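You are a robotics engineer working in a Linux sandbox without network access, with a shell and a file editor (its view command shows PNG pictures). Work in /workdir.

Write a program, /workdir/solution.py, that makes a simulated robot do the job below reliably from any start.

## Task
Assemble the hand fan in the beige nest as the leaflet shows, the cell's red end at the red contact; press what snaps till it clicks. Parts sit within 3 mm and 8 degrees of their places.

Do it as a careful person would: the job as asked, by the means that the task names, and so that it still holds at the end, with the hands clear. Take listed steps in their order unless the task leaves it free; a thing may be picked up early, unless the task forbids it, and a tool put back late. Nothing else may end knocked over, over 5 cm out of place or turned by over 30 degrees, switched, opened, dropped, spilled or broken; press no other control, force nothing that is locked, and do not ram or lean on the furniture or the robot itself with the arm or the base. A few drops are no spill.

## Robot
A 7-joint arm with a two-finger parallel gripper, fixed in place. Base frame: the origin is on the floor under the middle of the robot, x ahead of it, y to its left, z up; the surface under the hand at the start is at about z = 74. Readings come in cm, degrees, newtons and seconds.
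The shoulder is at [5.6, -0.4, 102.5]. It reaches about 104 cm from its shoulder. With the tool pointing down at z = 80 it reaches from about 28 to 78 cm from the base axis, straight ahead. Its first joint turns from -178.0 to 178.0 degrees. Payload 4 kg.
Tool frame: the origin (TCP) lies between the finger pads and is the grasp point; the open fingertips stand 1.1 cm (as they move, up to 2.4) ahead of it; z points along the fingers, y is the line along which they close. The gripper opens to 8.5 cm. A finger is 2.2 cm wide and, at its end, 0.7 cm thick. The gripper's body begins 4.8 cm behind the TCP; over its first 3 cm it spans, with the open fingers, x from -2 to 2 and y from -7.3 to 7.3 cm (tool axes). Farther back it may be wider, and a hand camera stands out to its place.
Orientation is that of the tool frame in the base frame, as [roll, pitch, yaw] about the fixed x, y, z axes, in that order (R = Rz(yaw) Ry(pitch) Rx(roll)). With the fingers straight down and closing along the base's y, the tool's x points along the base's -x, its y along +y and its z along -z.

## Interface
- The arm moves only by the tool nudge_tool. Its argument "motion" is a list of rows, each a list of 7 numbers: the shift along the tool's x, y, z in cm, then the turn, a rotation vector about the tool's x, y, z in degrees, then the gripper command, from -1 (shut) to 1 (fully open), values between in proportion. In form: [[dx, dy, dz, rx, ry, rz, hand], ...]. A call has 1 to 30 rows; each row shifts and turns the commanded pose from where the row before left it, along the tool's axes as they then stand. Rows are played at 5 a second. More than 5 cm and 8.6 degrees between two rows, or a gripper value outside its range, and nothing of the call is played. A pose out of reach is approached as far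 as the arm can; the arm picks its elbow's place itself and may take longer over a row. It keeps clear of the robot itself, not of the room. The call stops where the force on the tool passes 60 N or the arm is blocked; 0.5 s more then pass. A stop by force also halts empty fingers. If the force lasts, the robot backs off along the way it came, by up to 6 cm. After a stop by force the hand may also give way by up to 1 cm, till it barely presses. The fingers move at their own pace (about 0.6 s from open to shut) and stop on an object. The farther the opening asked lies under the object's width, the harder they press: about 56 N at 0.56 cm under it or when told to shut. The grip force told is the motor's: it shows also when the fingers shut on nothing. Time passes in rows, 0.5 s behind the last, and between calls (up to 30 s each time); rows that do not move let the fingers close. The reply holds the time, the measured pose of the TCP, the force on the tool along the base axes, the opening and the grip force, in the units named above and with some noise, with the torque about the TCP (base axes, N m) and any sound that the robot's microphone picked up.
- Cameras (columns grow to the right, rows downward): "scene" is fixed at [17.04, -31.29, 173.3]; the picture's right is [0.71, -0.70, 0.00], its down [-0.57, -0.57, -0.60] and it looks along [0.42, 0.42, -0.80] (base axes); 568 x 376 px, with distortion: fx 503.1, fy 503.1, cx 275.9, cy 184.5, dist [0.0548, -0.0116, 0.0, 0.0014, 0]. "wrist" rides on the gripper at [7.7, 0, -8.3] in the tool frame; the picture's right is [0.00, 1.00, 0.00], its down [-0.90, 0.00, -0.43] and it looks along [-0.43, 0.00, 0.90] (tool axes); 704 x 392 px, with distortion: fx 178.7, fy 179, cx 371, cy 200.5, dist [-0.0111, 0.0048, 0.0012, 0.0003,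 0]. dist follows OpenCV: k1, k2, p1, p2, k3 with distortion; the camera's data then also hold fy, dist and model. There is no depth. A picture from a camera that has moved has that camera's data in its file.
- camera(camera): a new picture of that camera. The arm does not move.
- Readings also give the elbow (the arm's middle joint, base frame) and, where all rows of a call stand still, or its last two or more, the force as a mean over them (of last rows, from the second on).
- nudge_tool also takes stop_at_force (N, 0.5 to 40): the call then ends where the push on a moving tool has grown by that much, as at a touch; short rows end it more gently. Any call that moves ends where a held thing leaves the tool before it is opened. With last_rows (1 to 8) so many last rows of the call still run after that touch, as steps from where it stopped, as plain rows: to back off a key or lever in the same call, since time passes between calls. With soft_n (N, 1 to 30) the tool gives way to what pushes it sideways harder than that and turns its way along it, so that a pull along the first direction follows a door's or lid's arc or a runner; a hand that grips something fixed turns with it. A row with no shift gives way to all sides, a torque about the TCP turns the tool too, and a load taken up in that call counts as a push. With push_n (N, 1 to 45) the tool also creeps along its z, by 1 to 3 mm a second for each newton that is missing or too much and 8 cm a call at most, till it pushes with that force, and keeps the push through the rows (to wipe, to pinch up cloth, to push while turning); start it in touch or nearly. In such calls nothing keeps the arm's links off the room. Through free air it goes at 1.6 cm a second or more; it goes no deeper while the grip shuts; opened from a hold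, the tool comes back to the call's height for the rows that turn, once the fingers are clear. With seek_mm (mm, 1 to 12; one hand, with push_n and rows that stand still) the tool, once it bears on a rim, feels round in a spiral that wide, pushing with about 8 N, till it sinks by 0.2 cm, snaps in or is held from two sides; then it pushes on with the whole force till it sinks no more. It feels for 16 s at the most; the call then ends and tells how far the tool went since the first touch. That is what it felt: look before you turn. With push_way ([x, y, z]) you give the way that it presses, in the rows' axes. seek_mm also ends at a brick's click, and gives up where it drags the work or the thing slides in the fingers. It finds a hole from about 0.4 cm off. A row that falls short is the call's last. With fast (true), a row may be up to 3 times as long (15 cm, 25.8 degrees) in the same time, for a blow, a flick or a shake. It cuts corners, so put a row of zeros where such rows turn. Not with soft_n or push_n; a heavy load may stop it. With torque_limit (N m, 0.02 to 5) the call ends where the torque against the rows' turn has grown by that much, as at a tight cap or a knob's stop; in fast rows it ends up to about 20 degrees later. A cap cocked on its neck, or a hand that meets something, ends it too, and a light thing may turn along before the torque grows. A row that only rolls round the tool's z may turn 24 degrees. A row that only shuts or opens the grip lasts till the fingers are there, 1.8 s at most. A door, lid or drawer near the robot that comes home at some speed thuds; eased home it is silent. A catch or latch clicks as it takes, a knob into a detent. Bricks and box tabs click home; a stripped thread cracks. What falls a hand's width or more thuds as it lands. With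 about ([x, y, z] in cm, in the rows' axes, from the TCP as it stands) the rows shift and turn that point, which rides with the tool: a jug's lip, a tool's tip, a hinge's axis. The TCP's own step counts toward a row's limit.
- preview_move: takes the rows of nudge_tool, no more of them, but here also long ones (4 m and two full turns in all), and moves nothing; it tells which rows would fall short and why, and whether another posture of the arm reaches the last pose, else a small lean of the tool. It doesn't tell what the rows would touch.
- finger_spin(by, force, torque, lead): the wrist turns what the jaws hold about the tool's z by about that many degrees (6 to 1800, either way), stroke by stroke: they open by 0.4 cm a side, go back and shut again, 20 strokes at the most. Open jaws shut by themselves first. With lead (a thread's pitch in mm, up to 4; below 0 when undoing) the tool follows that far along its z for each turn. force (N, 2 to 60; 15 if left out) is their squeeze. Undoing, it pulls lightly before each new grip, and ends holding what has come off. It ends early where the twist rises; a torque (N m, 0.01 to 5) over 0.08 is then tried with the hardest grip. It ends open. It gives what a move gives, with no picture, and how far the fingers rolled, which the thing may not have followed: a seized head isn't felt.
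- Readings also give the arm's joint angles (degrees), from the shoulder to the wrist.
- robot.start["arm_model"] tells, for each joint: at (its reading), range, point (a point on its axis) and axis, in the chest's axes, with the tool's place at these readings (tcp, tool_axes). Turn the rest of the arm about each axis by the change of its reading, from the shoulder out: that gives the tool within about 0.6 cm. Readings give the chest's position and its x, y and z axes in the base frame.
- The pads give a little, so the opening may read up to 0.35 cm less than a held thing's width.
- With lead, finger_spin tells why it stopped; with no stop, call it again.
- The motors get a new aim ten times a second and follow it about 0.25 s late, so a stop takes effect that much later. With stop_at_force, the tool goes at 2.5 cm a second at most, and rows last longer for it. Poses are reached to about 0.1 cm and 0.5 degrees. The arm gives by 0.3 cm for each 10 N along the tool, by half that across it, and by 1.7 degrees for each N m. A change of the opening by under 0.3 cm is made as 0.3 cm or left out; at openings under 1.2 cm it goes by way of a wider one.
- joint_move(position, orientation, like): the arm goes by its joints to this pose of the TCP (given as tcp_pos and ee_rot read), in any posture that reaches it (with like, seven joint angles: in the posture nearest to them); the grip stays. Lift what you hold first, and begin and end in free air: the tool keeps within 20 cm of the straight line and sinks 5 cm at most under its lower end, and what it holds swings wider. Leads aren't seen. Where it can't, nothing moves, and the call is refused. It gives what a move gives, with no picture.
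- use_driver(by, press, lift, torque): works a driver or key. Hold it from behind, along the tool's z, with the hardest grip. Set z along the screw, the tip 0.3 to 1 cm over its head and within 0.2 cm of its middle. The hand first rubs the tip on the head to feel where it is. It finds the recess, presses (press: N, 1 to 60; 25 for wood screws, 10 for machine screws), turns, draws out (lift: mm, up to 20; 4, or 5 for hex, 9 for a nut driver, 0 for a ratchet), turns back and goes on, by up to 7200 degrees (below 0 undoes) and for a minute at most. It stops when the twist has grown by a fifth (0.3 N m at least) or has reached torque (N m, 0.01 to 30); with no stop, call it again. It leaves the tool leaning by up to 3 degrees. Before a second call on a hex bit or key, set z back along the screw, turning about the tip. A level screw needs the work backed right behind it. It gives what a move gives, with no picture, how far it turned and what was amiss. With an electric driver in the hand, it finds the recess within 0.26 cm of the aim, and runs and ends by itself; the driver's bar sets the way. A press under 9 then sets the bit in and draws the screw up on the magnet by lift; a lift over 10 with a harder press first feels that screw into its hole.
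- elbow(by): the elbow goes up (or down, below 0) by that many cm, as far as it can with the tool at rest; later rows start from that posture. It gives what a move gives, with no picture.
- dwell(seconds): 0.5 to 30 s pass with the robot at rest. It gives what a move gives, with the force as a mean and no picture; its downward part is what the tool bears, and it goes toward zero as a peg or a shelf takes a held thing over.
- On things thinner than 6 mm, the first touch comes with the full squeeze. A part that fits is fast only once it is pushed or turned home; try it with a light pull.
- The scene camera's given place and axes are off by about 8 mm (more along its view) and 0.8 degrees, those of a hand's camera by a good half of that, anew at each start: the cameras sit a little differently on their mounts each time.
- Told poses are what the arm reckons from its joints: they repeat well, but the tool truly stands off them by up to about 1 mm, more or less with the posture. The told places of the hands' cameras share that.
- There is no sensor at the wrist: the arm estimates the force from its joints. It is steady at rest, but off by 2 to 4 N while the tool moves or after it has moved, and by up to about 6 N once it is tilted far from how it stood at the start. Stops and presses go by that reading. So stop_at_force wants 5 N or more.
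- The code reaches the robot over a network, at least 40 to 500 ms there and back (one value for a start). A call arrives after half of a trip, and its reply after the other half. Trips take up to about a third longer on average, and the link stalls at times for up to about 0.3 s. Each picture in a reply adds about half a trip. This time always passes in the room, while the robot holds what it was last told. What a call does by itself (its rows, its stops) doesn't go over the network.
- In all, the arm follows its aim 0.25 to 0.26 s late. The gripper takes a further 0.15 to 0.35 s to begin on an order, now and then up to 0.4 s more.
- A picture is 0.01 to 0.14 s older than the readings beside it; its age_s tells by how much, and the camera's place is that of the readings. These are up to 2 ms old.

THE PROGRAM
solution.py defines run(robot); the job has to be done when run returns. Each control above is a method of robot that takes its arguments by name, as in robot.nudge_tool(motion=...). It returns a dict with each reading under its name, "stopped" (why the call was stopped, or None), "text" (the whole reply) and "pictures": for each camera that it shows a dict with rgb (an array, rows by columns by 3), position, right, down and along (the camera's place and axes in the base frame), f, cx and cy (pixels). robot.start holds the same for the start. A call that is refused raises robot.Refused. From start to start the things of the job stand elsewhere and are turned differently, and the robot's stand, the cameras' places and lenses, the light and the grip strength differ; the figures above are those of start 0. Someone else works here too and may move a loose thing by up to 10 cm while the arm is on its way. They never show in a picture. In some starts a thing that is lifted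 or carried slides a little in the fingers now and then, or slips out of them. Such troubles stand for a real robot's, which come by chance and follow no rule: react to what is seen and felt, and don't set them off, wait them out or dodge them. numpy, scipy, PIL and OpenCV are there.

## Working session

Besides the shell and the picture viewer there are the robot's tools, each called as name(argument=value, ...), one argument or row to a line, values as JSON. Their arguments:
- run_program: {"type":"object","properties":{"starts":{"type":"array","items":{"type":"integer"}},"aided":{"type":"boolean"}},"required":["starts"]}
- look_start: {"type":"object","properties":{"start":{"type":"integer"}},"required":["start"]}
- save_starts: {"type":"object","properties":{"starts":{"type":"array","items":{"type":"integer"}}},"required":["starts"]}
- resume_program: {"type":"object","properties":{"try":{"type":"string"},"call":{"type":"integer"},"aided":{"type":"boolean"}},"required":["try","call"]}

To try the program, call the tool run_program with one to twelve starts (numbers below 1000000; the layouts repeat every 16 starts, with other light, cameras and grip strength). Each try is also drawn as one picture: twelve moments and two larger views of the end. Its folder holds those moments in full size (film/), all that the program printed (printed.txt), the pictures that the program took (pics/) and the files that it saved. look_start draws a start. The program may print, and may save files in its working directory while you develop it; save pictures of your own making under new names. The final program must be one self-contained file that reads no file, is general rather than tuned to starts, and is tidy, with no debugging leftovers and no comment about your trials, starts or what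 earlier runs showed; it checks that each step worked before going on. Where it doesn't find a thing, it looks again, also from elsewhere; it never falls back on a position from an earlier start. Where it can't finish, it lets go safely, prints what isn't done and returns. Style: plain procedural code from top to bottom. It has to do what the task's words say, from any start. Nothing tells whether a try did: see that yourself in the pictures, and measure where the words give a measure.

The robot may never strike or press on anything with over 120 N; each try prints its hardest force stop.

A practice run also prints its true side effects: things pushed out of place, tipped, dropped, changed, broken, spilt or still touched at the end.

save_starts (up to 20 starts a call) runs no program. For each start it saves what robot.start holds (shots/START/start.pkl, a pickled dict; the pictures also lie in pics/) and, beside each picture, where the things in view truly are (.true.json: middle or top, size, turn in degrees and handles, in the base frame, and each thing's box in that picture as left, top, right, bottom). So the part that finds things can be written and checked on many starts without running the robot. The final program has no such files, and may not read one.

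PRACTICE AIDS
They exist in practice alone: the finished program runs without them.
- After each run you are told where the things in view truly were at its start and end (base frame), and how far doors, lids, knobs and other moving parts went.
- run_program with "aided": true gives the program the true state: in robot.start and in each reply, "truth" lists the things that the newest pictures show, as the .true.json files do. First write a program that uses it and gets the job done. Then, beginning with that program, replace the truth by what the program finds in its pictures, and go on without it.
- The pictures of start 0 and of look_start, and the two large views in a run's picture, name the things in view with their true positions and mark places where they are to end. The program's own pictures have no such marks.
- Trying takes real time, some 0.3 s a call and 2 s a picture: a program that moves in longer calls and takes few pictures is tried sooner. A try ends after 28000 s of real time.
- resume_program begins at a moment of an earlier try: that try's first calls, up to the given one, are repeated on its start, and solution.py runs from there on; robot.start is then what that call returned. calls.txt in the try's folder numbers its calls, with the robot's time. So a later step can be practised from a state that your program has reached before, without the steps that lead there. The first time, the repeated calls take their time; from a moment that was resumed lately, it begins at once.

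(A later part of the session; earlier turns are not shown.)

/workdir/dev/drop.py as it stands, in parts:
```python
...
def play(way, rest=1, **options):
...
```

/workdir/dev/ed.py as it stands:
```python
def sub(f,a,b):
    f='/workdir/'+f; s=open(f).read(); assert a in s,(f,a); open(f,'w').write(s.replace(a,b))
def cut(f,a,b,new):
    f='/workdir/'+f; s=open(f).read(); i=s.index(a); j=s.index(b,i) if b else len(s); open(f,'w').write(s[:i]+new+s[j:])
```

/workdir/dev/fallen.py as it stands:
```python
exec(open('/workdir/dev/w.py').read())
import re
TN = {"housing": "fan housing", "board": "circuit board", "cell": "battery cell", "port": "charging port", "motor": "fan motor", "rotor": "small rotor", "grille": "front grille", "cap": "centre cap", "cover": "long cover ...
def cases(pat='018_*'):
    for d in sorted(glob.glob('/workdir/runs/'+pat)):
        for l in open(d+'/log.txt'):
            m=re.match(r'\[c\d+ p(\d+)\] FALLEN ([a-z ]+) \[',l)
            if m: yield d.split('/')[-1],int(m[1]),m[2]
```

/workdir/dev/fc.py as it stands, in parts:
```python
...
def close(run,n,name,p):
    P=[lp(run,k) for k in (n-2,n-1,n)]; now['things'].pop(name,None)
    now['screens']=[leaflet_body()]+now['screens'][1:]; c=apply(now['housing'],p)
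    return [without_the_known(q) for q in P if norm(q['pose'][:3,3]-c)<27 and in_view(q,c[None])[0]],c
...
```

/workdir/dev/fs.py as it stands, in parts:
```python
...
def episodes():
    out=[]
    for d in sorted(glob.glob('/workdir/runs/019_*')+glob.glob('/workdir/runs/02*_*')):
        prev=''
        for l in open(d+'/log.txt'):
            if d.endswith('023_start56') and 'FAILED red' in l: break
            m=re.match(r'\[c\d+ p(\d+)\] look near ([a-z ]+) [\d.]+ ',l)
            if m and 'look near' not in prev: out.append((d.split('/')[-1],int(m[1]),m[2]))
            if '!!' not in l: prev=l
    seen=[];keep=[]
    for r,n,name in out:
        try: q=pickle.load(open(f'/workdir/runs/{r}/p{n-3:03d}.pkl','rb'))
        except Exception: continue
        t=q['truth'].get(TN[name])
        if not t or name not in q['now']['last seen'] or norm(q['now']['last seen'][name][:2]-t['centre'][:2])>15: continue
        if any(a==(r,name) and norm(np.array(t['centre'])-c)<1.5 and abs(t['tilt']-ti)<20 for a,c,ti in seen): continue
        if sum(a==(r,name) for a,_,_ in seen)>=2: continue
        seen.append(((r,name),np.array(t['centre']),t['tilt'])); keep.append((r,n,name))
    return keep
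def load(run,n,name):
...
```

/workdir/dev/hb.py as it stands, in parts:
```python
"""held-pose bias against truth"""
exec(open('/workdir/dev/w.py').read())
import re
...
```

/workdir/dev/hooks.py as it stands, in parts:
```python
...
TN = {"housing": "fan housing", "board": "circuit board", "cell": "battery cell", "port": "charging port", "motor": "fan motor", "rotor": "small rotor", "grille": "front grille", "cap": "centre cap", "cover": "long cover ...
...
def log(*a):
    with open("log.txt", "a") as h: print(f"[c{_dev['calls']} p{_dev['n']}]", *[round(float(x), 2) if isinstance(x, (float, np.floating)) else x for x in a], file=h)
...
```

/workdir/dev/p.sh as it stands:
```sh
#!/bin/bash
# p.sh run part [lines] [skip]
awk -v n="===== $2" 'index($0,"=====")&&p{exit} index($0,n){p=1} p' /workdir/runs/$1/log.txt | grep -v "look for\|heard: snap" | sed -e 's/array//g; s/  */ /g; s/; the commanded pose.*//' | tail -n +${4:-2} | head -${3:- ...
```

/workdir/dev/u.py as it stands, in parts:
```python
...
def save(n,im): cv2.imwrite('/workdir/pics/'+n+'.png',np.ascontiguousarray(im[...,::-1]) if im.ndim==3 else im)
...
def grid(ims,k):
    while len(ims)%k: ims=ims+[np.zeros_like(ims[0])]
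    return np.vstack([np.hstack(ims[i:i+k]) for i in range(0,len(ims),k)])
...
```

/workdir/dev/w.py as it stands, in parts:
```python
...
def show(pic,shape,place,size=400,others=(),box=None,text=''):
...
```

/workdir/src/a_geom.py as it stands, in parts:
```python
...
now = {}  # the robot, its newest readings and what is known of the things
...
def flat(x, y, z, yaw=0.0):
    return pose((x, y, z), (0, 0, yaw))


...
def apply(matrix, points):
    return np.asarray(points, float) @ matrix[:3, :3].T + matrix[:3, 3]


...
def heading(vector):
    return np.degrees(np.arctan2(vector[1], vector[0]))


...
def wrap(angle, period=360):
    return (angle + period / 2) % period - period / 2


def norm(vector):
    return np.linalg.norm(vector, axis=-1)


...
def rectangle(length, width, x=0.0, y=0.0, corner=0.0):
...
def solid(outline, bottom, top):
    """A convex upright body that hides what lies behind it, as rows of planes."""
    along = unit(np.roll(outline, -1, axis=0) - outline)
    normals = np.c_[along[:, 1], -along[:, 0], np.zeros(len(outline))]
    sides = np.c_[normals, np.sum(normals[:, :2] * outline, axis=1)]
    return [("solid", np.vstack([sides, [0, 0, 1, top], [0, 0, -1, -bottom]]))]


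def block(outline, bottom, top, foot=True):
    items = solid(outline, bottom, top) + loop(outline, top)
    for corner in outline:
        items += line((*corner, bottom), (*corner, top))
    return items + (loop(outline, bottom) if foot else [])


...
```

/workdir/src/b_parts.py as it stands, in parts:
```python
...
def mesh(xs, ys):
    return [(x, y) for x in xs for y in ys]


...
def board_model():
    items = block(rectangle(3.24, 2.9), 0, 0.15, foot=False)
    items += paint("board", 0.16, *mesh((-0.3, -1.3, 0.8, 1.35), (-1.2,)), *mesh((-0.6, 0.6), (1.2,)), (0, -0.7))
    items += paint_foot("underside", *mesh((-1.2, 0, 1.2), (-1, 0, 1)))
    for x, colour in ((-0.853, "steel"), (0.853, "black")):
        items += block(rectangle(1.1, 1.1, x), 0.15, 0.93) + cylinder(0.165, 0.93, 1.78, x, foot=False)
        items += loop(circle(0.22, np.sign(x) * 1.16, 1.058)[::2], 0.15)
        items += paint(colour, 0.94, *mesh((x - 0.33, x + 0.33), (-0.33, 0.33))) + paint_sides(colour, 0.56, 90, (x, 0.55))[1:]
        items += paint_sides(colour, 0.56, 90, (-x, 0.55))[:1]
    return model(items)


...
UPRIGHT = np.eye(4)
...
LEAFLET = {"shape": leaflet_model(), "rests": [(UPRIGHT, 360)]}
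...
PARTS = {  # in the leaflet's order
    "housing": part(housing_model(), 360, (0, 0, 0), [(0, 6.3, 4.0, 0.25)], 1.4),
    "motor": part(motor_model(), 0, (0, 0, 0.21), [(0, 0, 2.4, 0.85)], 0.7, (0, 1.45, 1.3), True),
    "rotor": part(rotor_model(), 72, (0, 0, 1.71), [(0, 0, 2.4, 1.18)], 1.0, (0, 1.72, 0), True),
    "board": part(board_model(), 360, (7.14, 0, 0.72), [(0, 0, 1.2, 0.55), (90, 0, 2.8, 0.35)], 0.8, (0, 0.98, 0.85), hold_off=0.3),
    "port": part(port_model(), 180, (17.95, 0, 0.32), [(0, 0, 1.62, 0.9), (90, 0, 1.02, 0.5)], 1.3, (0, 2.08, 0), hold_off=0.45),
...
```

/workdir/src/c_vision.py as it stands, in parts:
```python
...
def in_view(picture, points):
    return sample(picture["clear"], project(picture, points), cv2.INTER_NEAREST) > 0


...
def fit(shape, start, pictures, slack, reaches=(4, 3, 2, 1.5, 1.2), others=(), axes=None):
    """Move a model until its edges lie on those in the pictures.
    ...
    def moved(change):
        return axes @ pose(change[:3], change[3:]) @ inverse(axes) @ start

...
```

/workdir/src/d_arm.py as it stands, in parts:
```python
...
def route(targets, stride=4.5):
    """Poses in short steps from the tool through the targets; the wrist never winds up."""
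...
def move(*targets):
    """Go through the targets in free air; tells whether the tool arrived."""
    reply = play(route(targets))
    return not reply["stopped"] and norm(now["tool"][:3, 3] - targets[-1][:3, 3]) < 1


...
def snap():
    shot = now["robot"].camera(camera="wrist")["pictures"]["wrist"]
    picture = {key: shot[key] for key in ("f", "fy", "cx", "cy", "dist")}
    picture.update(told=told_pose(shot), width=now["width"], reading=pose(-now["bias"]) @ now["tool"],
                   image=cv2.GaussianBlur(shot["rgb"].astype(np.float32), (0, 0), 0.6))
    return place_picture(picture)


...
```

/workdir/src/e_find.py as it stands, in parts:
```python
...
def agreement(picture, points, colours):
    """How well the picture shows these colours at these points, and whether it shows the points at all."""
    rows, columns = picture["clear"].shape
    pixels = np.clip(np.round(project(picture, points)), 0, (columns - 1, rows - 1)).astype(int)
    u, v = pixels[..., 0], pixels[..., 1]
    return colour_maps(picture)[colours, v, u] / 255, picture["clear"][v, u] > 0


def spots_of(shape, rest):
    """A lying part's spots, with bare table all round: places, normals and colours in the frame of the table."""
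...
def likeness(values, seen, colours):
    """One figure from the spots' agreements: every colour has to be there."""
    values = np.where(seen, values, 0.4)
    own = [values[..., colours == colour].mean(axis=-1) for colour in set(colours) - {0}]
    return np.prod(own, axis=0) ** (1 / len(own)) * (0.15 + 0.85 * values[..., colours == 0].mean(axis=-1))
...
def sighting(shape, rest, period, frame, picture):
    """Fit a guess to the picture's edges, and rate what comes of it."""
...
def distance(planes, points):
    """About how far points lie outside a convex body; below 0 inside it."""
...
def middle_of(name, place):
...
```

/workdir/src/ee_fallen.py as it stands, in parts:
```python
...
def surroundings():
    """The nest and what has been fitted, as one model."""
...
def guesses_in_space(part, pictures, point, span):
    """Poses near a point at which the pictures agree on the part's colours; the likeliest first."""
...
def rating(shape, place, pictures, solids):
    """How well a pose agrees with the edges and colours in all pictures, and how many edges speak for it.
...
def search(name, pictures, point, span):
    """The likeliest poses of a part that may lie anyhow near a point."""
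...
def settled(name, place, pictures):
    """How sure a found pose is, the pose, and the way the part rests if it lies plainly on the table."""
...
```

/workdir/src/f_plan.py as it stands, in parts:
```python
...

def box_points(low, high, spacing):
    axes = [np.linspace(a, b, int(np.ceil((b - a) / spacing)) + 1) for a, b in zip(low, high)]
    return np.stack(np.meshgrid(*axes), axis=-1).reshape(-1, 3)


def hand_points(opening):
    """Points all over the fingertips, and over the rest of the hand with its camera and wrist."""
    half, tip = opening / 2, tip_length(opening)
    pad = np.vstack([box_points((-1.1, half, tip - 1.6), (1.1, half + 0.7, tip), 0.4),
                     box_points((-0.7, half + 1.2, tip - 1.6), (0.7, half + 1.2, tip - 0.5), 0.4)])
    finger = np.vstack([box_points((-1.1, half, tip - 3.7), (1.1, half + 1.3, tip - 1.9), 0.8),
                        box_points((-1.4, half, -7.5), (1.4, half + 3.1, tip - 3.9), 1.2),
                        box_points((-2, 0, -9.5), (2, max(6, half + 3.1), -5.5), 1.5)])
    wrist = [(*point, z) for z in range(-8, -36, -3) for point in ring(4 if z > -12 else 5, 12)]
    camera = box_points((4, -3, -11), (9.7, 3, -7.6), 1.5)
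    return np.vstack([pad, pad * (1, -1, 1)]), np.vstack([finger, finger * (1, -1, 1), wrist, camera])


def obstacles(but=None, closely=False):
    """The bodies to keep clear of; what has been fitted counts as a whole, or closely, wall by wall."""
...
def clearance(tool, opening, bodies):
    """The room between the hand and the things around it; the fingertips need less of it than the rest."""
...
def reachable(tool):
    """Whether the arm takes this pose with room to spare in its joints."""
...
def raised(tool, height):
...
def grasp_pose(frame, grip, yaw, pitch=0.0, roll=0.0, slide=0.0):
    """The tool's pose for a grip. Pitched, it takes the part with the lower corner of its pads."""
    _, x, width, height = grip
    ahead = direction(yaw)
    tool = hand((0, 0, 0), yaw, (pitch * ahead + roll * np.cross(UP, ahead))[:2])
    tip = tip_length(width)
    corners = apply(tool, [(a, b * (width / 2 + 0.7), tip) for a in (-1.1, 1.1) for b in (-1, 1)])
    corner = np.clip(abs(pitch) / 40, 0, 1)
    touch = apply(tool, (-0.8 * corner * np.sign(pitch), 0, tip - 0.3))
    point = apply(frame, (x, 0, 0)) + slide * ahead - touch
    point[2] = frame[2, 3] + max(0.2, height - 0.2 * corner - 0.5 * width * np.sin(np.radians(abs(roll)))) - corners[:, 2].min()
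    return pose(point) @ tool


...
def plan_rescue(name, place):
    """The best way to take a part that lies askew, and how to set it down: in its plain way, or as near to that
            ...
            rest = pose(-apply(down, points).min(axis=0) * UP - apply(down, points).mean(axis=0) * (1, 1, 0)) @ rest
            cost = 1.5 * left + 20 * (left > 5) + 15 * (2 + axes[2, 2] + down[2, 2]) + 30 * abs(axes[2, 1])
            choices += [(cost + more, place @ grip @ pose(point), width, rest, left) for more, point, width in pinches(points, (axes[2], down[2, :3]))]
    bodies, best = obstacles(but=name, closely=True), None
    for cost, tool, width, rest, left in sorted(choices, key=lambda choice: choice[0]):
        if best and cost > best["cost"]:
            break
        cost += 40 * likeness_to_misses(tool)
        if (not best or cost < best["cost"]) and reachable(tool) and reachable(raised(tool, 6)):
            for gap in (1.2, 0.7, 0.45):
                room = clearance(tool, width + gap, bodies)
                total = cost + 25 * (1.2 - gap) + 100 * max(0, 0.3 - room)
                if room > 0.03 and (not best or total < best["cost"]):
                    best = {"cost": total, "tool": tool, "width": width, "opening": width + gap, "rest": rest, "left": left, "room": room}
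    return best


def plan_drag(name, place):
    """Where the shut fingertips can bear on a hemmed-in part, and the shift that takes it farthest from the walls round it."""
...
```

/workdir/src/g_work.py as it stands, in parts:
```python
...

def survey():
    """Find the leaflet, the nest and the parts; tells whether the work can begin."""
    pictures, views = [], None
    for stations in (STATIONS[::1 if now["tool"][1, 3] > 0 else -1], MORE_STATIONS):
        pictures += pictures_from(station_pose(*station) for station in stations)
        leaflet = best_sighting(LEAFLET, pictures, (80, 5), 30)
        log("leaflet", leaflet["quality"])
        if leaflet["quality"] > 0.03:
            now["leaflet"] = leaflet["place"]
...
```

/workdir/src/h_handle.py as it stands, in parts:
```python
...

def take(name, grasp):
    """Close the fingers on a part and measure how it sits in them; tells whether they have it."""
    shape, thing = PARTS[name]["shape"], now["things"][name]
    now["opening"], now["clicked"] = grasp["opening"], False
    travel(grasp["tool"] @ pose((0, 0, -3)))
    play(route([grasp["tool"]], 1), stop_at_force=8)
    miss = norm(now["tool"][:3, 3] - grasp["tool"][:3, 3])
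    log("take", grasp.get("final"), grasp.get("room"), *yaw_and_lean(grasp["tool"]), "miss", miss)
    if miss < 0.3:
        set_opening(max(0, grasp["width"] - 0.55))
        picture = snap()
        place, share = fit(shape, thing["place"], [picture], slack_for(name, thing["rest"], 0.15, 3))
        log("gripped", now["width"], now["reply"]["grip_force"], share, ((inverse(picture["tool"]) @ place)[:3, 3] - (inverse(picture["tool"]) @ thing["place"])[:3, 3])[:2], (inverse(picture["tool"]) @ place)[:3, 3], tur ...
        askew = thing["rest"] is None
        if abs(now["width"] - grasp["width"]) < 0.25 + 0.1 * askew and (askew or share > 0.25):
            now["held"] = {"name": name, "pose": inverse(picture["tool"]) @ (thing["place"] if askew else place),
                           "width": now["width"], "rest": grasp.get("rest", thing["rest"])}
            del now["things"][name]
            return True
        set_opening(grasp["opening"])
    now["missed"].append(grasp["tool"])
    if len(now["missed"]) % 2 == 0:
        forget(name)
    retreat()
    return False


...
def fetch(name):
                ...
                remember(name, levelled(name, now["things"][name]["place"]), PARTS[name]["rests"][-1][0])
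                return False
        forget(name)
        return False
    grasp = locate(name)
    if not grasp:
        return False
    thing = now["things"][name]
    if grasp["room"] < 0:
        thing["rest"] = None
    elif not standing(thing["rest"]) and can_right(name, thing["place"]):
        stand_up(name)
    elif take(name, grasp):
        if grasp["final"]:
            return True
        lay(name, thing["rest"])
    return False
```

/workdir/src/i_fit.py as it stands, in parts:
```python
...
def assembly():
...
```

run_program(
  starts=[33,54,56,57,59,60],
  aided=true,
)

```text
start 33: the program ran to its end; ended at 1630 s after 802 calls; force stops 0; side effects: none; picture: runs/024_start33/film.png
truly, at the start (base frame, cm): fan housing middle [39.1, 23.3, 75.5], turned 139.0 degrees; circuit board middle [74.0, -29.1, 74.9], turned 167.0 degrees; red contact middle [72.0, -8.4, 74.9], turned 37.0 degrees; black contact middle [68.5, -22.5, 74.9], turned 112.0 degrees; battery cell middle [69.7, -37.1, 74.9], turned 90.0 degrees; charging port middle [58.6, -40.0, 75.0], turned 50.0 degrees; fan motor middle [69.6, 24.7, 75.2], turned 29.0 degrees; small rotor middle [64.9, 13.2, 74.8], turned 162.0 degrees; front grille middle [81.4, 31.6, 75.0], turned -56.0 degrees; centre cap middle [64.0, -28.8, 74.6], turned -139.0 degrees; long cover middle [43.3, -30.9, 74.8], turned 114.0 degrees; speed knob middle [49.6, -48.4, 74.7], turned 92.0 degrees; power key middle [55.2, -22.6, 74.6], turned -118.0 degrees
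truly, at the end (base frame, cm): fan housing middle [53.7, -4.2, 76.7], turned -90.0 degrees; small rotor middle [53.8, 2.8, 77.8], turned -120.0 degrees; front grille middle [53.7, 2.8, 78.9], turned 11.0 degrees; centre cap middle [53.7, 2.8, 79.6], turned -23.0 degrees; long cover middle [53.7, -9.2, 77.1], turned -90.0 degrees; speed knob middle [53.7, -3.4, 77.9], turned 134.0 degrees; power key middle [53.7, -5.1, 77.7], turned 160.0 degrees; leaflet middle [86.5, -2.7, 87.3], turned -90.0 degrees
The fan is assembled.

start 54: the program ran to its end; ended at 1399 s after 729 calls; force stops 0; side effects: none; picture: runs/024_start54/film.png
truly, at the start (base frame, cm): fan housing middle [37.7, 24.4, 75.5], turned 128.0 degrees; circuit board middle [44.0, -36.0, 74.9], turned 112.0 degrees; red contact middle [62.9, -9.6, 74.9], turned 88.0 degrees; black contact middle [65.3, -5.3, 74.9], turned 113.0 degrees; battery cell middle [71.5, -17.9, 74.9], turned -21.0 degrees; charging port middle [51.2, -23.0, 75.0], turned -38.0 degrees; fan motor middle [60.4, 39.6, 75.2], turned 38.0 degrees; small rotor middle [63.1, 24.7, 74.8], turned 43.0 degrees; front grille middle [71.0, 52.9, 75.0], turned -19.0 degrees; centre cap middle [53.3, -12.5, 74.6], turned -85.0 degrees; long cover middle [41.3, -3.1, 74.8], turned -60.0 degrees; speed knob middle [43.7, -13.8, 74.7], turned -25.0 degrees; power key middle [41.0, -24.4, 74.6], turned 107.0 degrees
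truly, at the end (base frame, cm): fan housing middle [53.8, 5.8, 76.7], turned -90.0 degrees; small rotor middle [53.9, 12.8, 77.8], turned -124.0 degrees; front grille middle [53.8, 12.8, 78.9], turned 169.0 degrees; centre cap middle [53.8, 12.8, 79.6], turned 71.0 degrees; long cover middle [53.8, 0.8, 77.1], turned -90.0 degrees; speed knob middle [53.8, 6.5, 77.9], turned -176.0 degrees; power key middle [53.8, 4.8, 77.7], turned 130.0 degrees; leaflet middle [86.7, 6.0, 87.3], turned -90.0 degrees
The fan is assembled.

start 56: the program ran to its end; ended at 1014 s after 519 calls; force stops 0; side effects: none; picture: runs/024_start56/film.png
truly, at the start (base frame, cm): fan housing middle [61.2, 39.6, 75.5], turned 97.0 degrees; circuit board middle [40.6, -7.0, 74.9], turned 176.0 degrees; red contact middle [75.5, -1.1, 74.9], turned -176.0 degrees; black contact middle [77.0, -5.9, 74.9], turned -80.0 degrees; battery cell middle [71.5, -24.9, 74.9], turned 103.0 degrees; charging port middle [70.4, -16.0, 75.0], turned -53.0 degrees; fan motor middle [48.4, 0.1, 75.2], turned -71.0 degrees; small rotor middle [87.2, 33.5, 74.8], turned 42.0 degrees; front grille middle [76.1, 51.0, 75.0], turned 162.0 degrees; centre cap middle [53.9, -7.9, 74.6], turned 72.0 degrees; long cover middle [50.9, -23.9, 74.8], turned -142.0 degrees; speed knob middle [66.1, -21.7, 74.7], turned -143.0 degrees; power key middle [81.7, -28.6, 74.6], turned 109.0 degrees
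truly, at the end (base frame, cm): fan housing middle [58.3, 4.7, 76.9], turned -13.0 degrees; circuit board middle [58.3, 4.7, 76.9], turned -14.0 degrees; red contact middle [51.6, 6.3, 78.4], turned 0.0 degrees; black contact middle [74.4, 6.1, 74.3], turned -50.0 degrees; battery cell middle [71.5, -24.9, 74.9], turned 103.0 degrees; charging port middle [83.1, -10.4, 74.5], turned 129.0 degrees; small rotor middle [51.4, 6.2, 77.1], turned -174.0 degrees; front grille middle [76.1, 51.0, 75.0], turned 162.0 degrees; centre cap middle [53.9, -7.9, 74.6], turned 72.0 degrees; long cover middle [50.9, -23.9, 74.8], turned -142.0 degrees; speed knob middle [66.1, -21.7, 74.7], turned -143.0 degrees; power key middle [81.7, -28.6, 74.6], turned 109.0 degrees
FAILED red contact
Not fitted: red contact, cell, cover, key, knob, grille, cap

start 57: the program ran to its end; ended at 1060 s after 473 calls; force stops 0; side effects: none; picture: runs/024_start57/film.png
truly, at the start (base frame, cm): fan housing middle [39.8, 13.8, 75.5], turned -79.0 degrees; circuit board middle [79.6, -20.9, 74.9], turned 74.0 degrees; red contact middle [62.6, 7.6, 74.9], turned -115.0 degrees; black contact middle [61.1, -7.3, 74.9], turned 14.0 degrees; battery cell middle [43.8, -3.5, 74.9], turned -136.0 degrees; charging port middle [55.8, -25.0, 75.0], turned -77.0 degrees; fan motor middle [55.1, 49.1, 75.2], turned -1.0 degrees; small rotor middle [56.7, 37.7, 74.8], turned -57.0 degrees; front grille middle [85.4, 45.7, 75.0], turned -56.0 degrees; centre cap middle [43.8, 40.9, 74.6], turned -9.0 degrees; long cover middle [39.2, -18.0, 74.8], turned -160.0 degrees; speed knob middle [61.4, -23.0, 74.7], turned -147.0 degrees; power key middle [48.2, -9.3, 74.6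], turned -168.0 degrees
truly, at the end (base frame, cm): fan housing middle [53.9, 10.8, 76.7], turned -90.0 degrees; circuit board middle [53.9, 10.7, 76.8], turned -90.0 degrees; red contact middle [62.6, 7.6, 74.9], turned -115.0 degrees; black contact middle [61.1, -7.3, 74.9], turned 14.0 degrees; battery cell middle [43.8, -3.5, 74.9], turned -136.0 degrees; charging port middle [55.8, -25.0, 75.0], turned -77.0 degrees; fan motor middle [53.9, 17.8, 76.6], turned 40.0 degrees; small rotor middle [53.8, 17.9, 77.8], turned 60.0 degrees; front grille middle [85.4, 45.7, 75.0], turned -56.0 degrees; centre cap middle [43.8, 40.9, 74.6], turned -9.0 degrees; long cover middle [39.2, -18.0, 74.8], turned -160.0 degrees; speed knob middle [61.4, -23.0, 74.7], turned -147.0 degrees; power key middle [48.2, -9.3, 74.6], turned -168.0 degrees; leaflet middle [83.0, 15.0, 87.3], turned -89.0 degrees
FAILED board
Not fitted: board, port, black contact, red contact, cell, cover, key, knob, grille, cap

start 59: the program ran to its end; ended at 1081 s after 530 calls; force stops 0; side effects: none; picture: runs/024_start59/film.png
truly, at the start (base frame, cm): fan housing middle [55.6, 47.5, 75.5], turned 76.0 degrees; circuit board middle [70.0, -11.5, 74.9], turned -177.0 degrees; red contact middle [73.7, 10.2, 74.9], turned -7.0 degrees; black contact middle [69.2, 3.5, 74.9], turned -32.0 degrees; battery cell middle [45.9, 3.5, 74.9], turned -78.0 degrees; charging port middle [53.0, -9.4, 75.0], turned 77.0 degrees; fan motor middle [66.7, 52.1, 75.2], turned -11.0 degrees; small rotor middle [70.4, 39.8, 74.8], turned -76.0 degrees; front grille middle [80.2, 58.8, 75.0], turned 28.0 degrees; centre cap middle [43.8, 18.0, 74.6], turned 143.0 degrees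; long cover middle [56.5, -2.5, 74.8], turned 6.0 degrees; speed knob middle [78.6, 1.3, 74.7], turned -65.0 degrees; power key middle [73.5, -5.1, 74.6], turned -48.0 degrees
truly, at the end (base frame, cm): fan housing middle [58.8, 15.9, 76.7], turned -90.0 degrees; circuit board middle [70.5, -1.0, 74.7], turned -65.0 degrees; red contact middle [73.7, 10.2, 74.9], turned -7.0 degrees; black contact middle [68.8, 5.8, 74.3], turned -52.0 degrees; battery cell middle [45.9, 3.5, 74.9], turned -78.0 degrees; charging port middle [53.0, -9.4, 75.0], turned 77.0 degrees; small rotor middle [58.8, 23.0, 77.8], turned -16.0 degrees; front grille middle [80.2, 58.8, 75.0], turned 28.0 degrees; centre cap middle [43.8, 18.0, 74.6], turned 143.0 degrees; long cover middle [56.5, -2.5, 74.8], turned 6.0 degrees; speed knob middle [78.6, 1.3, 74.7], turned -65.0 degrees; power key middle [73.5, -5.1, 74.6], turned -48.0 degrees
FAILED board
Not fitted: board, port, black contact, red contact, cell, cover, key, knob, grille, cap

start 60: the program ran to its end; ended at 1759 s after 801 calls; force stops 0; side effects: none; picture: runs/024_start60/film.png
truly, at the start (base frame, cm): fan housing middle [39.6, 32.4, 75.5], turned 35.0 degrees; circuit board middle [61.9, -6.2, 74.9], turned -178.0 degrees; red contact middle [66.6, -2.2, 74.9], turned -48.0 degrees; black contact middle [70.4, -1.7, 74.9], turned -121.0 degrees; battery cell middle [64.5, -14.4, 74.9], turned 91.0 degrees; charging port middle [80.0, -27.8, 75.0], turned -74.0 degrees; fan motor middle [64.0, 3.8, 75.2], turned -31.0 degrees; small rotor middle [64.3, 30.7, 74.8], turned -76.0 degrees; front grille middle [66.5, 47.2, 75.0], turned -121.0 degrees; centre cap middle [71.2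, 14.6, 74.6], turned 11.0 degrees; long cover middle [40.9, -10.2, 74.8], turned 139.0 degrees; speed knob middle [50.7, -7.9, 74.7], turned -22.0 degrees; power key middle [61.9, 13.4, 74.6], turned 131.0 degrees; leaflet middle [86.7, 11.0, 87.3], turned -90.0 degrees
truly, at the end (base frame, cm): fan housing middle [53.8, 10.8, 76.7], turned -90.0 degrees; small rotor middle [53.8, 17.7, 77.8], turned -138.0 degrees; front grille middle [53.8, 17.8, 78.9], turned -55.0 degrees; centre cap middle [53.8, 17.8, 79.6], turned 89.0 degrees; long cover middle [53.8, 5.8, 77.1], turned -90.0 degrees; speed knob middle [53.8, 11.5, 77.9], turned 18.0 degrees; power key middle [53.8, 9.8, 77.7], turned -26.0 degrees; leaflet middle [86.7, 11.0, 87.3], turned -90.0 degrees
The fan is assembled.
```

```bash
cd /workdir; bash dev/p.sh 024_start56 red 16 5| cut -c1-125;  echo; bash dev/p.sh 024_start57 board 22 5| cut -c1-135; echo; bash dev/p.sh 024_start59 board 26 5| cut -c1-125
```

```text
[c284 p82] DROPPED red contact
[c296 p88] look near red contact 0.68 True at [11.3 3.3 0.4] tilt 90 TRUE d 0.1 tilt 90
[c296 p88] rescue {'cost': 72.84, 'width': 2.4, 'opening': 3.6, 'left': 0.0, 'room': 0.07}
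[c298 p88] take None 0.07 -85.98 [-4.516 30.199] miss 0.08
[c300 p89] gripped 2.71 33.2 0.96 [-0.128 0.077] [-0.926 -0.251 3.411] [-3.9 -0.2 0. ]
[c300 p89] lay at [ 63.311 -12.267 74. ] 18.0 [56.636 19.155]
[c358 p116] look near red contact 0.7 True at [4.7 5.1 0.5] tilt 92 TRUE d 0.2 tilt 90
[c358 p116] rescue {'cost': 163.06, 'width': 2.4, 'opening': 3.6, 'left': 90.0, 'room': 0.31}
[c360 p116] take None 0.31 -37.13 [-1.208 1.795] miss 0.06
[c362 p117] gripped 2.4 23.6 0.72 [-0.035 -0.025] [-1.06 -0.001 2.131] [-0.8 0. 0. ]
[c362 p117] lay at [51.257 6.899 74.355] -22.0 [-0.057 -0.133]
[c365 p118] laid [-0.08 -0.01 4.06]
[c366 p118] laid [-0.02 -0.03 4.06]
[c380 p124] look near red contact 0.49 True at [ 6.5 -11.8 0.3] tilt 86 TRUE d 3.0 tilt 84
[c386 p127] look near red contact 0.46 True at [ 5.9 -13. 0. ] tilt 175 TRUE d 3.4 tilt 84
[c392 p130] look near red contact 0.48 True at [ 5.7 -12.2 0.1] tilt 94 TRUE d 3.2 tilt 84

[c166 p49] seen board (True, 0.6, ([ 79.73 , -20.82 , 74.927]), ([ 0.083, -0.034, 0. ])) TRUE [79.6, -20.9] foot 74.0 yaw 74.0 tilt 0
[c168 p49] take False 0.3 -105.17 [11.582 -3.14 ] miss 0.11
[c170 p50] gripped 0.64 0.1 0.73 [ 0.009 -0.018] [0.099 0.316 3.373] [ 0. 0. -0.8]
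[c184 p56] look near board 0.76 False at [38.9 25.1 -0.2] tilt 0 TRUE d 0.1 tilt 0
[c186 p56] take False 0.24 75.93 [13.585 4.843] miss 0.04
[c188 p57] gripped 0.83 30.5 0.71 [0.01 0.221] [-0.287 -0.01 3.321] [ 0. 0. -1.3]
[c192 p58] seen board (True, 0.66, ([ 79.552, -20.81 , 74.927]), ([0.152, 0.036, 0. ])) TRUE [79.5, -20.9] foot 74.0 yaw 77.0 tilt 0
[c194 p58] take False 0.42 -102.12 [11.732 -2.52 ] miss 0.04
[c196 p59] gripped 0.61 0.0 0.65 [ 0.047 -0.085] [0.087 0.31 3.37 ] [0. 0. 0.6]
[c210 p65] look near board 0.77 False at [38.9 24.9 -0.2] tilt 0 TRUE d 0.2 tilt 0
[c212 p65] take False 0.47 78.23 [13.38 5.384] miss 0.04
[c214 p66] gripped 0.77 24.7 0.43 [ 0.057 -0.095] [-0.246 -0.395 3.377] [ 0. 0. -0.3]
[c218 p67] seen board (True, 0.68, ([ 79.461, -20.797, 74.927]), ([0.217, 0.014, 0. ])) TRUE [79.4, -20.9] foot 74.0 yaw 78.0 tilt 0
[c220 p67] take False 0.47 -100.81 [11.787 -2.251] miss 0.11
[c222 p68] gripped 0.45 19.1 0.74 [ 0.05 -0.117] [-0.037 0.378 3.426] [0. 0. 0.7]
[c236 p74] look near board 0.78 False at [38.9 25. -0.2] tilt 0 TRUE d 0.2 tilt 0
[c238 p74] take False 1.32 -99.71 [11.828 -2.024] miss 0.1
[c240 p75] gripped 0.67 0.1 0.85 [-0.009 0.013] [-0.918 0.355 3.355] [ 0. 0. -1.3]
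[c244 p76] seen board (True, 0.69, ([ 79.084, -20.727, 74.927]), ([-0.245, 0.084, 0. ])) TRUE [79.0, -20.8] foot 74.0 yaw 77.0 tilt 0
[c246 p76] take False 0.58 78.64 [13.34 5.48] miss 0.08
[c248 p77] gripped 0.9 35.0 0.7 [0.004 0.245] [-0.368 -0.002 3.349] [ 0. 0. -1.3]
[c262 p83] look near board 0.74 False at [38.8 24.8 -0.2] tilt 0 TRUE d 0.1 tilt 0

[c304 p115] DROPPED board
[c316 p121] look near board 0.44 True at [24.1 10.8 -0.2] tilt 162 TRUE d 0.8 tilt 130
[c322 p124] look near board 0.31 True at [1.4 0. 1.7] tilt 90 TRUE d 25.4 tilt 130
[c328 p127] look near board 0.28 True at [1.1 0.1 1.6] tilt 89 TRUE d 25.7 tilt 130
[c364 p145] look near board 0.41 True at [24.1 10.8 -0.2] tilt 162 TRUE d 0.9 tilt 130
[c370 p148] look near board 0.25 True at [2.1 0.7 1.7] tilt 101 TRUE d 24.5 tilt 130
[c376 p151] look near board 0.29 True at [ 2.8 -2.7 1.4] tilt 105 TRUE d 25.6 tilt 130
[c382 p154] look near board 0.27 True at [-2.2 2.1 1.8] tilt 87 TRUE d 27.9 tilt 130
[c394 p160] look near board 0.37 True at [24.3 10.7 -0.1] tilt 163 TRUE d 1.0 tilt 130
[c407 p166] look near board 0.34 True at [-3. -2.8 1.5] tilt 102 TRUE d 30.6 tilt 130
[c413 p169] look near board 0.27 True at [ 0.6 -3.5 1.2] tilt 106 TRUE d 27.9 tilt 130
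[c431 p178] look near board 0.3 True at [-2.9 -0.8 1.6] tilt 107 TRUE d 29.6 tilt 130
[c437 p181] look near board 0.27 True at [-2.4 -1. 2.4] tilt 104 TRUE d 29.3 tilt 130
[c443 p184] look near board 0.28 True at [-2.6 -1.7 1.7] tilt 73 TRUE d 29.7 tilt 130
[c450 p187] look near board 0.22 True at [ 2.2 -2.3 2.3] tilt 75 TRUE d 25.9 tilt 130
[c469 p196] look near board 0.24 True at [-2.2 1.8 1.5] tilt 89 TRUE d 28.0 tilt 130
[c475 p199] look near board 0.23 True at [-4.1 -2.4 3.7] tilt 95 TRUE d 31.6 tilt 130
[c493 p208] rescue {'cost': 164.19, 'width': 3.24, 'opening': 4.44, 'left': 80.0, 'room': 0.42}
[c495 p208] take None 0.42 -57.88 [-4.435 43.755] miss 0.4
[c508 p214] look near board 0.37 True at [24.3 10.8 0.1] tilt 166 TRUE d 1.1 tilt 130
[c529 p224] FAILED board
```

```bash
cd /workdir && cat > /tmp/a.py <<'E'
__name__='x'; exec(open('/workdir/dev/fc.py').read())
p=lp('024_start57',50); th=now['things']['board']; frame=th['place']; B=obstacles(but='board'); g=PARTS['board']['grips'][1]
print({k:v['middle'] for k,v in now['things'].items() if norm(v['middle']-th['middle'])<15})
for pitch in (0,8,15,22,30):
    t=grasp_pose(frame,g,heading(frame[:3,0])-90,pitch); print(pitch,reachable(t),reachable(raised(t,7)),round(clearance(t,4,B),2),end='; ')
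print(); name='board'; sh=PARTS[name]['shape']
C,c=close('024_start59',121,name,(24.1,10.8,-.2)); t=C[-1]['truth'][TN[name]]; print(t); solids=surroundings()['solids']
G=guesses_in_space(PARTS[name],C,c,3); tl=lambda p:round(np.degrees(np.arccos(np.clip(p[2,2],-1,1)))); print([tl(g) for g in G[:40]],len(G))
f=search(name,C,c,3)[0]; print(tl(f),rating(sh,f,C,solids))
ims=[show(p,sh,f,300,box=((0,0,.5),80)) for p in C]+[show(lp('024_start57',50),sh,frame,300,box=((0,0,.5),110))]
save('t',grid(ims,4))
E
python3 /tmp/a.py
```

```text
{'board': array([ 79.73 , -20.82 ,  74.927])}
0 False False -2.52; 8 False False -2.36; 15 True True -2.26; 22 True True -2.29; 30 True True -2.15; 
{'name': 'circuit board', 'centre': [70.5, -1.0, 74.7], 'size': [3.2, 2.9, 1.8], 'yaw': -65.0, 'tilt': 130, 'foot_top_z': [73.0, 76.3], 'call': 316}
[120, 120, 120, 120, 120, 120, 120, 120, 120, 150, 120, 120, 120, 120, 120, 120, 120, 120, 120, 120, 120, 120, 120, 120, 180, 120, 150, 150, 150, 120, 120, 150, 120, 150, 120, 120, 120, 120, 150, 180] 756
162 (np.float64(0.43260997317316774), np.float64(1.6905767163192706))
```

View /workdir/pics/t.png

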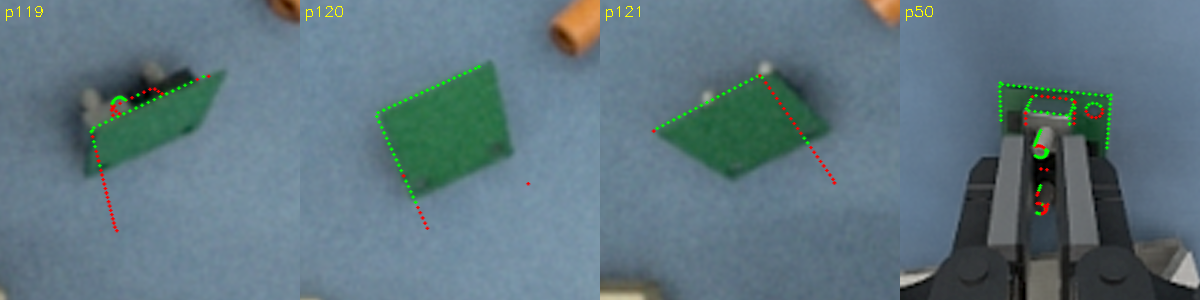

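```bash
cd /workdir && cat > /tmp/a.py <<'E'
exec(open('/workdir/dev/w.py').read())
for d in sorted(glob.glob('runs/02*_*')):
    run=d.split('/')[-1]; last=None; F=sorted(glob.glob(d+'/p[0-9]*.pkl'))
    if len(F)<14: continue
    q=pickle.load(open(F[13],'rb')); t=q['truth']['leaflet']; L=q['now']['leaflet']; c=apply(L,(9.65,0,0)); e=np.r_[c[:2]-t['centre'][:2],wrap(heading(L[:3,0])-t['yaw']-90)]
    z=pickle.load(open(F[-1],'rb'))['truth']['leaflet']
    if norm(e[:2])>0.8 or abs(e[2])>1.5 or z['centre']!=t['centre']:
        print(run,'est err',e,'moved',np.subtract(z['centre'],t['centre']))
        if z['centre']!=t['centre']:
            for f in F[13:]:
                q=pickle.load(open(f,'rb')); u=q['truth']['leaflet']
                if norm(np.subtract(u['centre'],t['centre']))>0.3: print('   ',f[-8:],q['call'],u['centre'],u['yaw'],q['now']['tool'][:3,3]); t=u
E
python3 /tmp/a.py; head -2 runs/024_start57/log.txt | cut -c1-200
```

```text
021_start42 est err [ 0.26  -0.08   0.412] moved [1.3 0.8 0. ]
    p056.pkl 138 [86.4, -12.8, 87.3] -93.0 [ 74.912 -33.757  76.97 ]
    p057.pkl 142 [86.5, -12.5, 87.3] -93.0 [ 76.622 -23.107  86.17 ]
021_start43 est err [0.421 1.117 0.616] moved [0. 0. 0.]
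021_start48 est err [ 0.301 -0.865  0.052] moved [0. 0. 0.]
022_start33 est err [ 0.011 -0.121  0.495] moved [ 1.1 -0.1  0. ]
    p133.pkl 440 [87.6, -2.8, 87.3] -91.0 [63.416 13.128 86.26 ]
022_start43 est err [0.419 1.026 0.714] moved [0. 0. 0.]
024_start57 est err [0.637 0.185 0.714] moved [-1.2 10.6  0. ]
    p051.pkl 174 [83.0, 14.8, 87.3] -89.0 [ 76.966 -10.256  85.44 ]
[c16 p7] leaflet 0.91
[c32 p13] survey True [0.7001150086256469, 0.3849443969204448] [ 70.992 -18.483  49.508] [53.983 10.992 74.   ] -89.43 {'black contact': 0.88, 'cover': 0.98, 'port': 0.85, 'cell': 0.67, 'key': 0.66, '
```

```bash
cd /workdir && cat > /tmp/e.py <<'E'
exec(open('dev/ed.py').read())
sub('src/b_parts.py','''    items = block(rectangle(3.24, 2.9), 0, 0.15, foot=False)
''','''    items = block(rectangle(3.24, 2.9), 0, 0.15, foot=False)[1:] + solid(rectangle(3, 2.66), 0.1, 0.15)
''')
sub('src/f_plan.py','''def box_points(low, high, spacing):
    axes = [np.linspace(a, b, int(np.ceil((b - a) / spacing)) + 1) for a, b in zip(low, high)]
''','''def box_points(low, high, spacing):
    counts = np.ceil(np.subtract(high, low) / spacing).astype(int) + 1
    axes = [np.linspace(*axis) for axis in zip(low, high, counts)]
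''')
sub('src/f_plan.py','(1.1, half + 0.7, tip), 0.4),','(1.1, half + 0.7, tip), (0.4, 0.18, 0.4)),')
sub('src/f_plan.py','''max(0.2, height - 0.2 * corner - 0.5 * width * np.sin(np.radians(abs(roll))))''','''max(0.2 + 0.05 * bool(roll), height - 0.2 * corner - (width + 0.7) * np.sin(np.radians(abs(roll))))''')
sub('src/f_plan.py','''        if (not best or cost < best["cost"]) and reachable(tool) and reachable(raised(tool, 6)):
''','''        if (not best or cost < best["cost"]) and reachable(tool) and reachable(raised(tool, 6)) and clearance(tool, width, bodies) > 0:
''')
sub('src/h_handle.py','''        if abs(now["width"] - grasp["width"]) < 0.25 + 0.1 * askew and (askew or share > 0.25):
            now["held"] =''','''        if -0.3 < now["width"] - grasp["width"] < 0.17 and (comes_free(thing, picture) if askew else share > 0.25):
            now["missed"] = []
            now["held"] =''')
sub('src/h_handle.py','''def take(name, grasp):''','''def comes_free(thing, before):
    """Lift a gripped part that lies at the housing a little; if the housing comes along, put both down again."""
    if min((distance(planes, thing["middle"]) for planes in now["built"]), default=9) > 2.5:
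        return True
    start = now["tool"]
    move(raised(start, 1.2))
    shares = [fit(assembly(), now["housing"], [picture], (0.03, 0.03, 0, 0, 0, 0), (1.2,))[1] for picture in (before, snap())]
    log("!! comes free", *shares)
    if shares[1] < 0.7 * shares[0]:
        play(route([start], 0.3), stop_at_force=8)
    return shares[1] >= 0.7 * shares[0]


def take(name, grasp):''')
sub('src/h_handle.py','''    if grasp["room"] < 0:
''','''    if grasp["room"] < 0 or len(now["missed"]) > 3:
''')
sub('src/g_work.py','''def survey():''','''def follow_leaflet(picture):
    """Notice if the leaflet has been moved."""
    shape, old = LEAFLET["shape"], now["leaflet"]
    if in_view(picture, apply(old, [(0, y, 0) for y in range(-21, 22, 3)])).mean() < 0.5:
        return
    shifts = [old @ flat(x, y, 0, yaw) for x, y in mesh(np.arange(-10, 10.1, 0.5), range(-10, 11)) for yaw in (-6, -3, 0, 3, 6)]
    places, _, colours = spots_of(shape, UPRIGHT)
    scores = likeness(*agreement(picture, np.array([apply(shift, places) for shift in shifts]), colours), colours)
    new = fit(shape, shifts[scores.argmax()], [picture], (1, 1, 0, 0, 0, 3), (8, 6, 4, 3))[0]
    before, after = (sighting(shape, UPRIGHT, 360, place, picture) for place in (old, new))
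    return before["quality"], after["quality"], after["place"]


def survey():''')
E
python3 /tmp/e.py; cat > /tmp/a.py <<'E'
__name__='x'; exec(open('/workdir/dev/fc.py').read())
name='board'; sh=PARTS[name]['shape']; tl=lambda p:round(np.degrees(np.arccos(np.clip(p[2,2],-1,1))))
C,c=close('024_start59',121,name,(24.1,10.8,-.2)); f=search(name,C,c,3)[0]; q,pl,r=settled(name,f,C); print(q,tl(pl),middle_of(name,pl))
g=plan_rescue(name,pl); print(g and {k:round(float(g[k]),2) for k in ("cost","width","left","room")})
p=lp('024_start56',89); g=plan_rescue('red contact',now['things']['red contact']['place']);  print(g and {k:round(float(g[k]),2) for k in ("cost","width","left","room")}, plan_drag('red contact',now['things']['red contact']['place'])[1])
for run in ('024_start57','022_start43','022_start53','021_start48','022_start42'):
    out=[]
    for l in open(f'runs/{run}/log.txt'):
        m=re.match(r'\[c\d+ p(\d+)\] seen',l)
        if m:
            p=lp(run,int(m[1])); r=follow_leaflet(p)
            if r: out.append(f"{r[0]:.2f}>{r[1]:.2f}({norm(apply(r[2],(9.65,0,0))[:2]-p['truth']['leaflet']['centre'][:2]):.0f})")
    print(run,*out)
E
python3 /tmp/a.py
```

```text
0.35110216333101063 111 [70.494 -1.308 75.25 ]
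{'cost': 110.84, 'width': 2.9, 'left': 50.0, 'room': 0.36}
None [3. 0. 0.]
024_start57 0.02>0.14(2)
022_start43 0.71>0.71(1) 0.66>0.86(1) 0.73>0.98(0) 0.51>0.43(2) 0.00>0.00(2) 0.56>0.58(1)
022_start53 0.99>0.99(0) 0.57>0.66(1) 0.68>0.68(0)
021_start48 0.62>0.72(0) 0.39>0.20(9) 0.64>0.89(0) 0.52>0.71(0) 0.71>0.79(0) 0.00>0.00(0) 0.59>0.89(0) 0.74>0.80(0) 0.49>0.58(0)
022_start42 0.47>0.33(9) 0.90>0.83(0) 0.53>0.53(0) 0.51>0.00(10) 0.36>0.29(7) 0.79>0.79(0)
```

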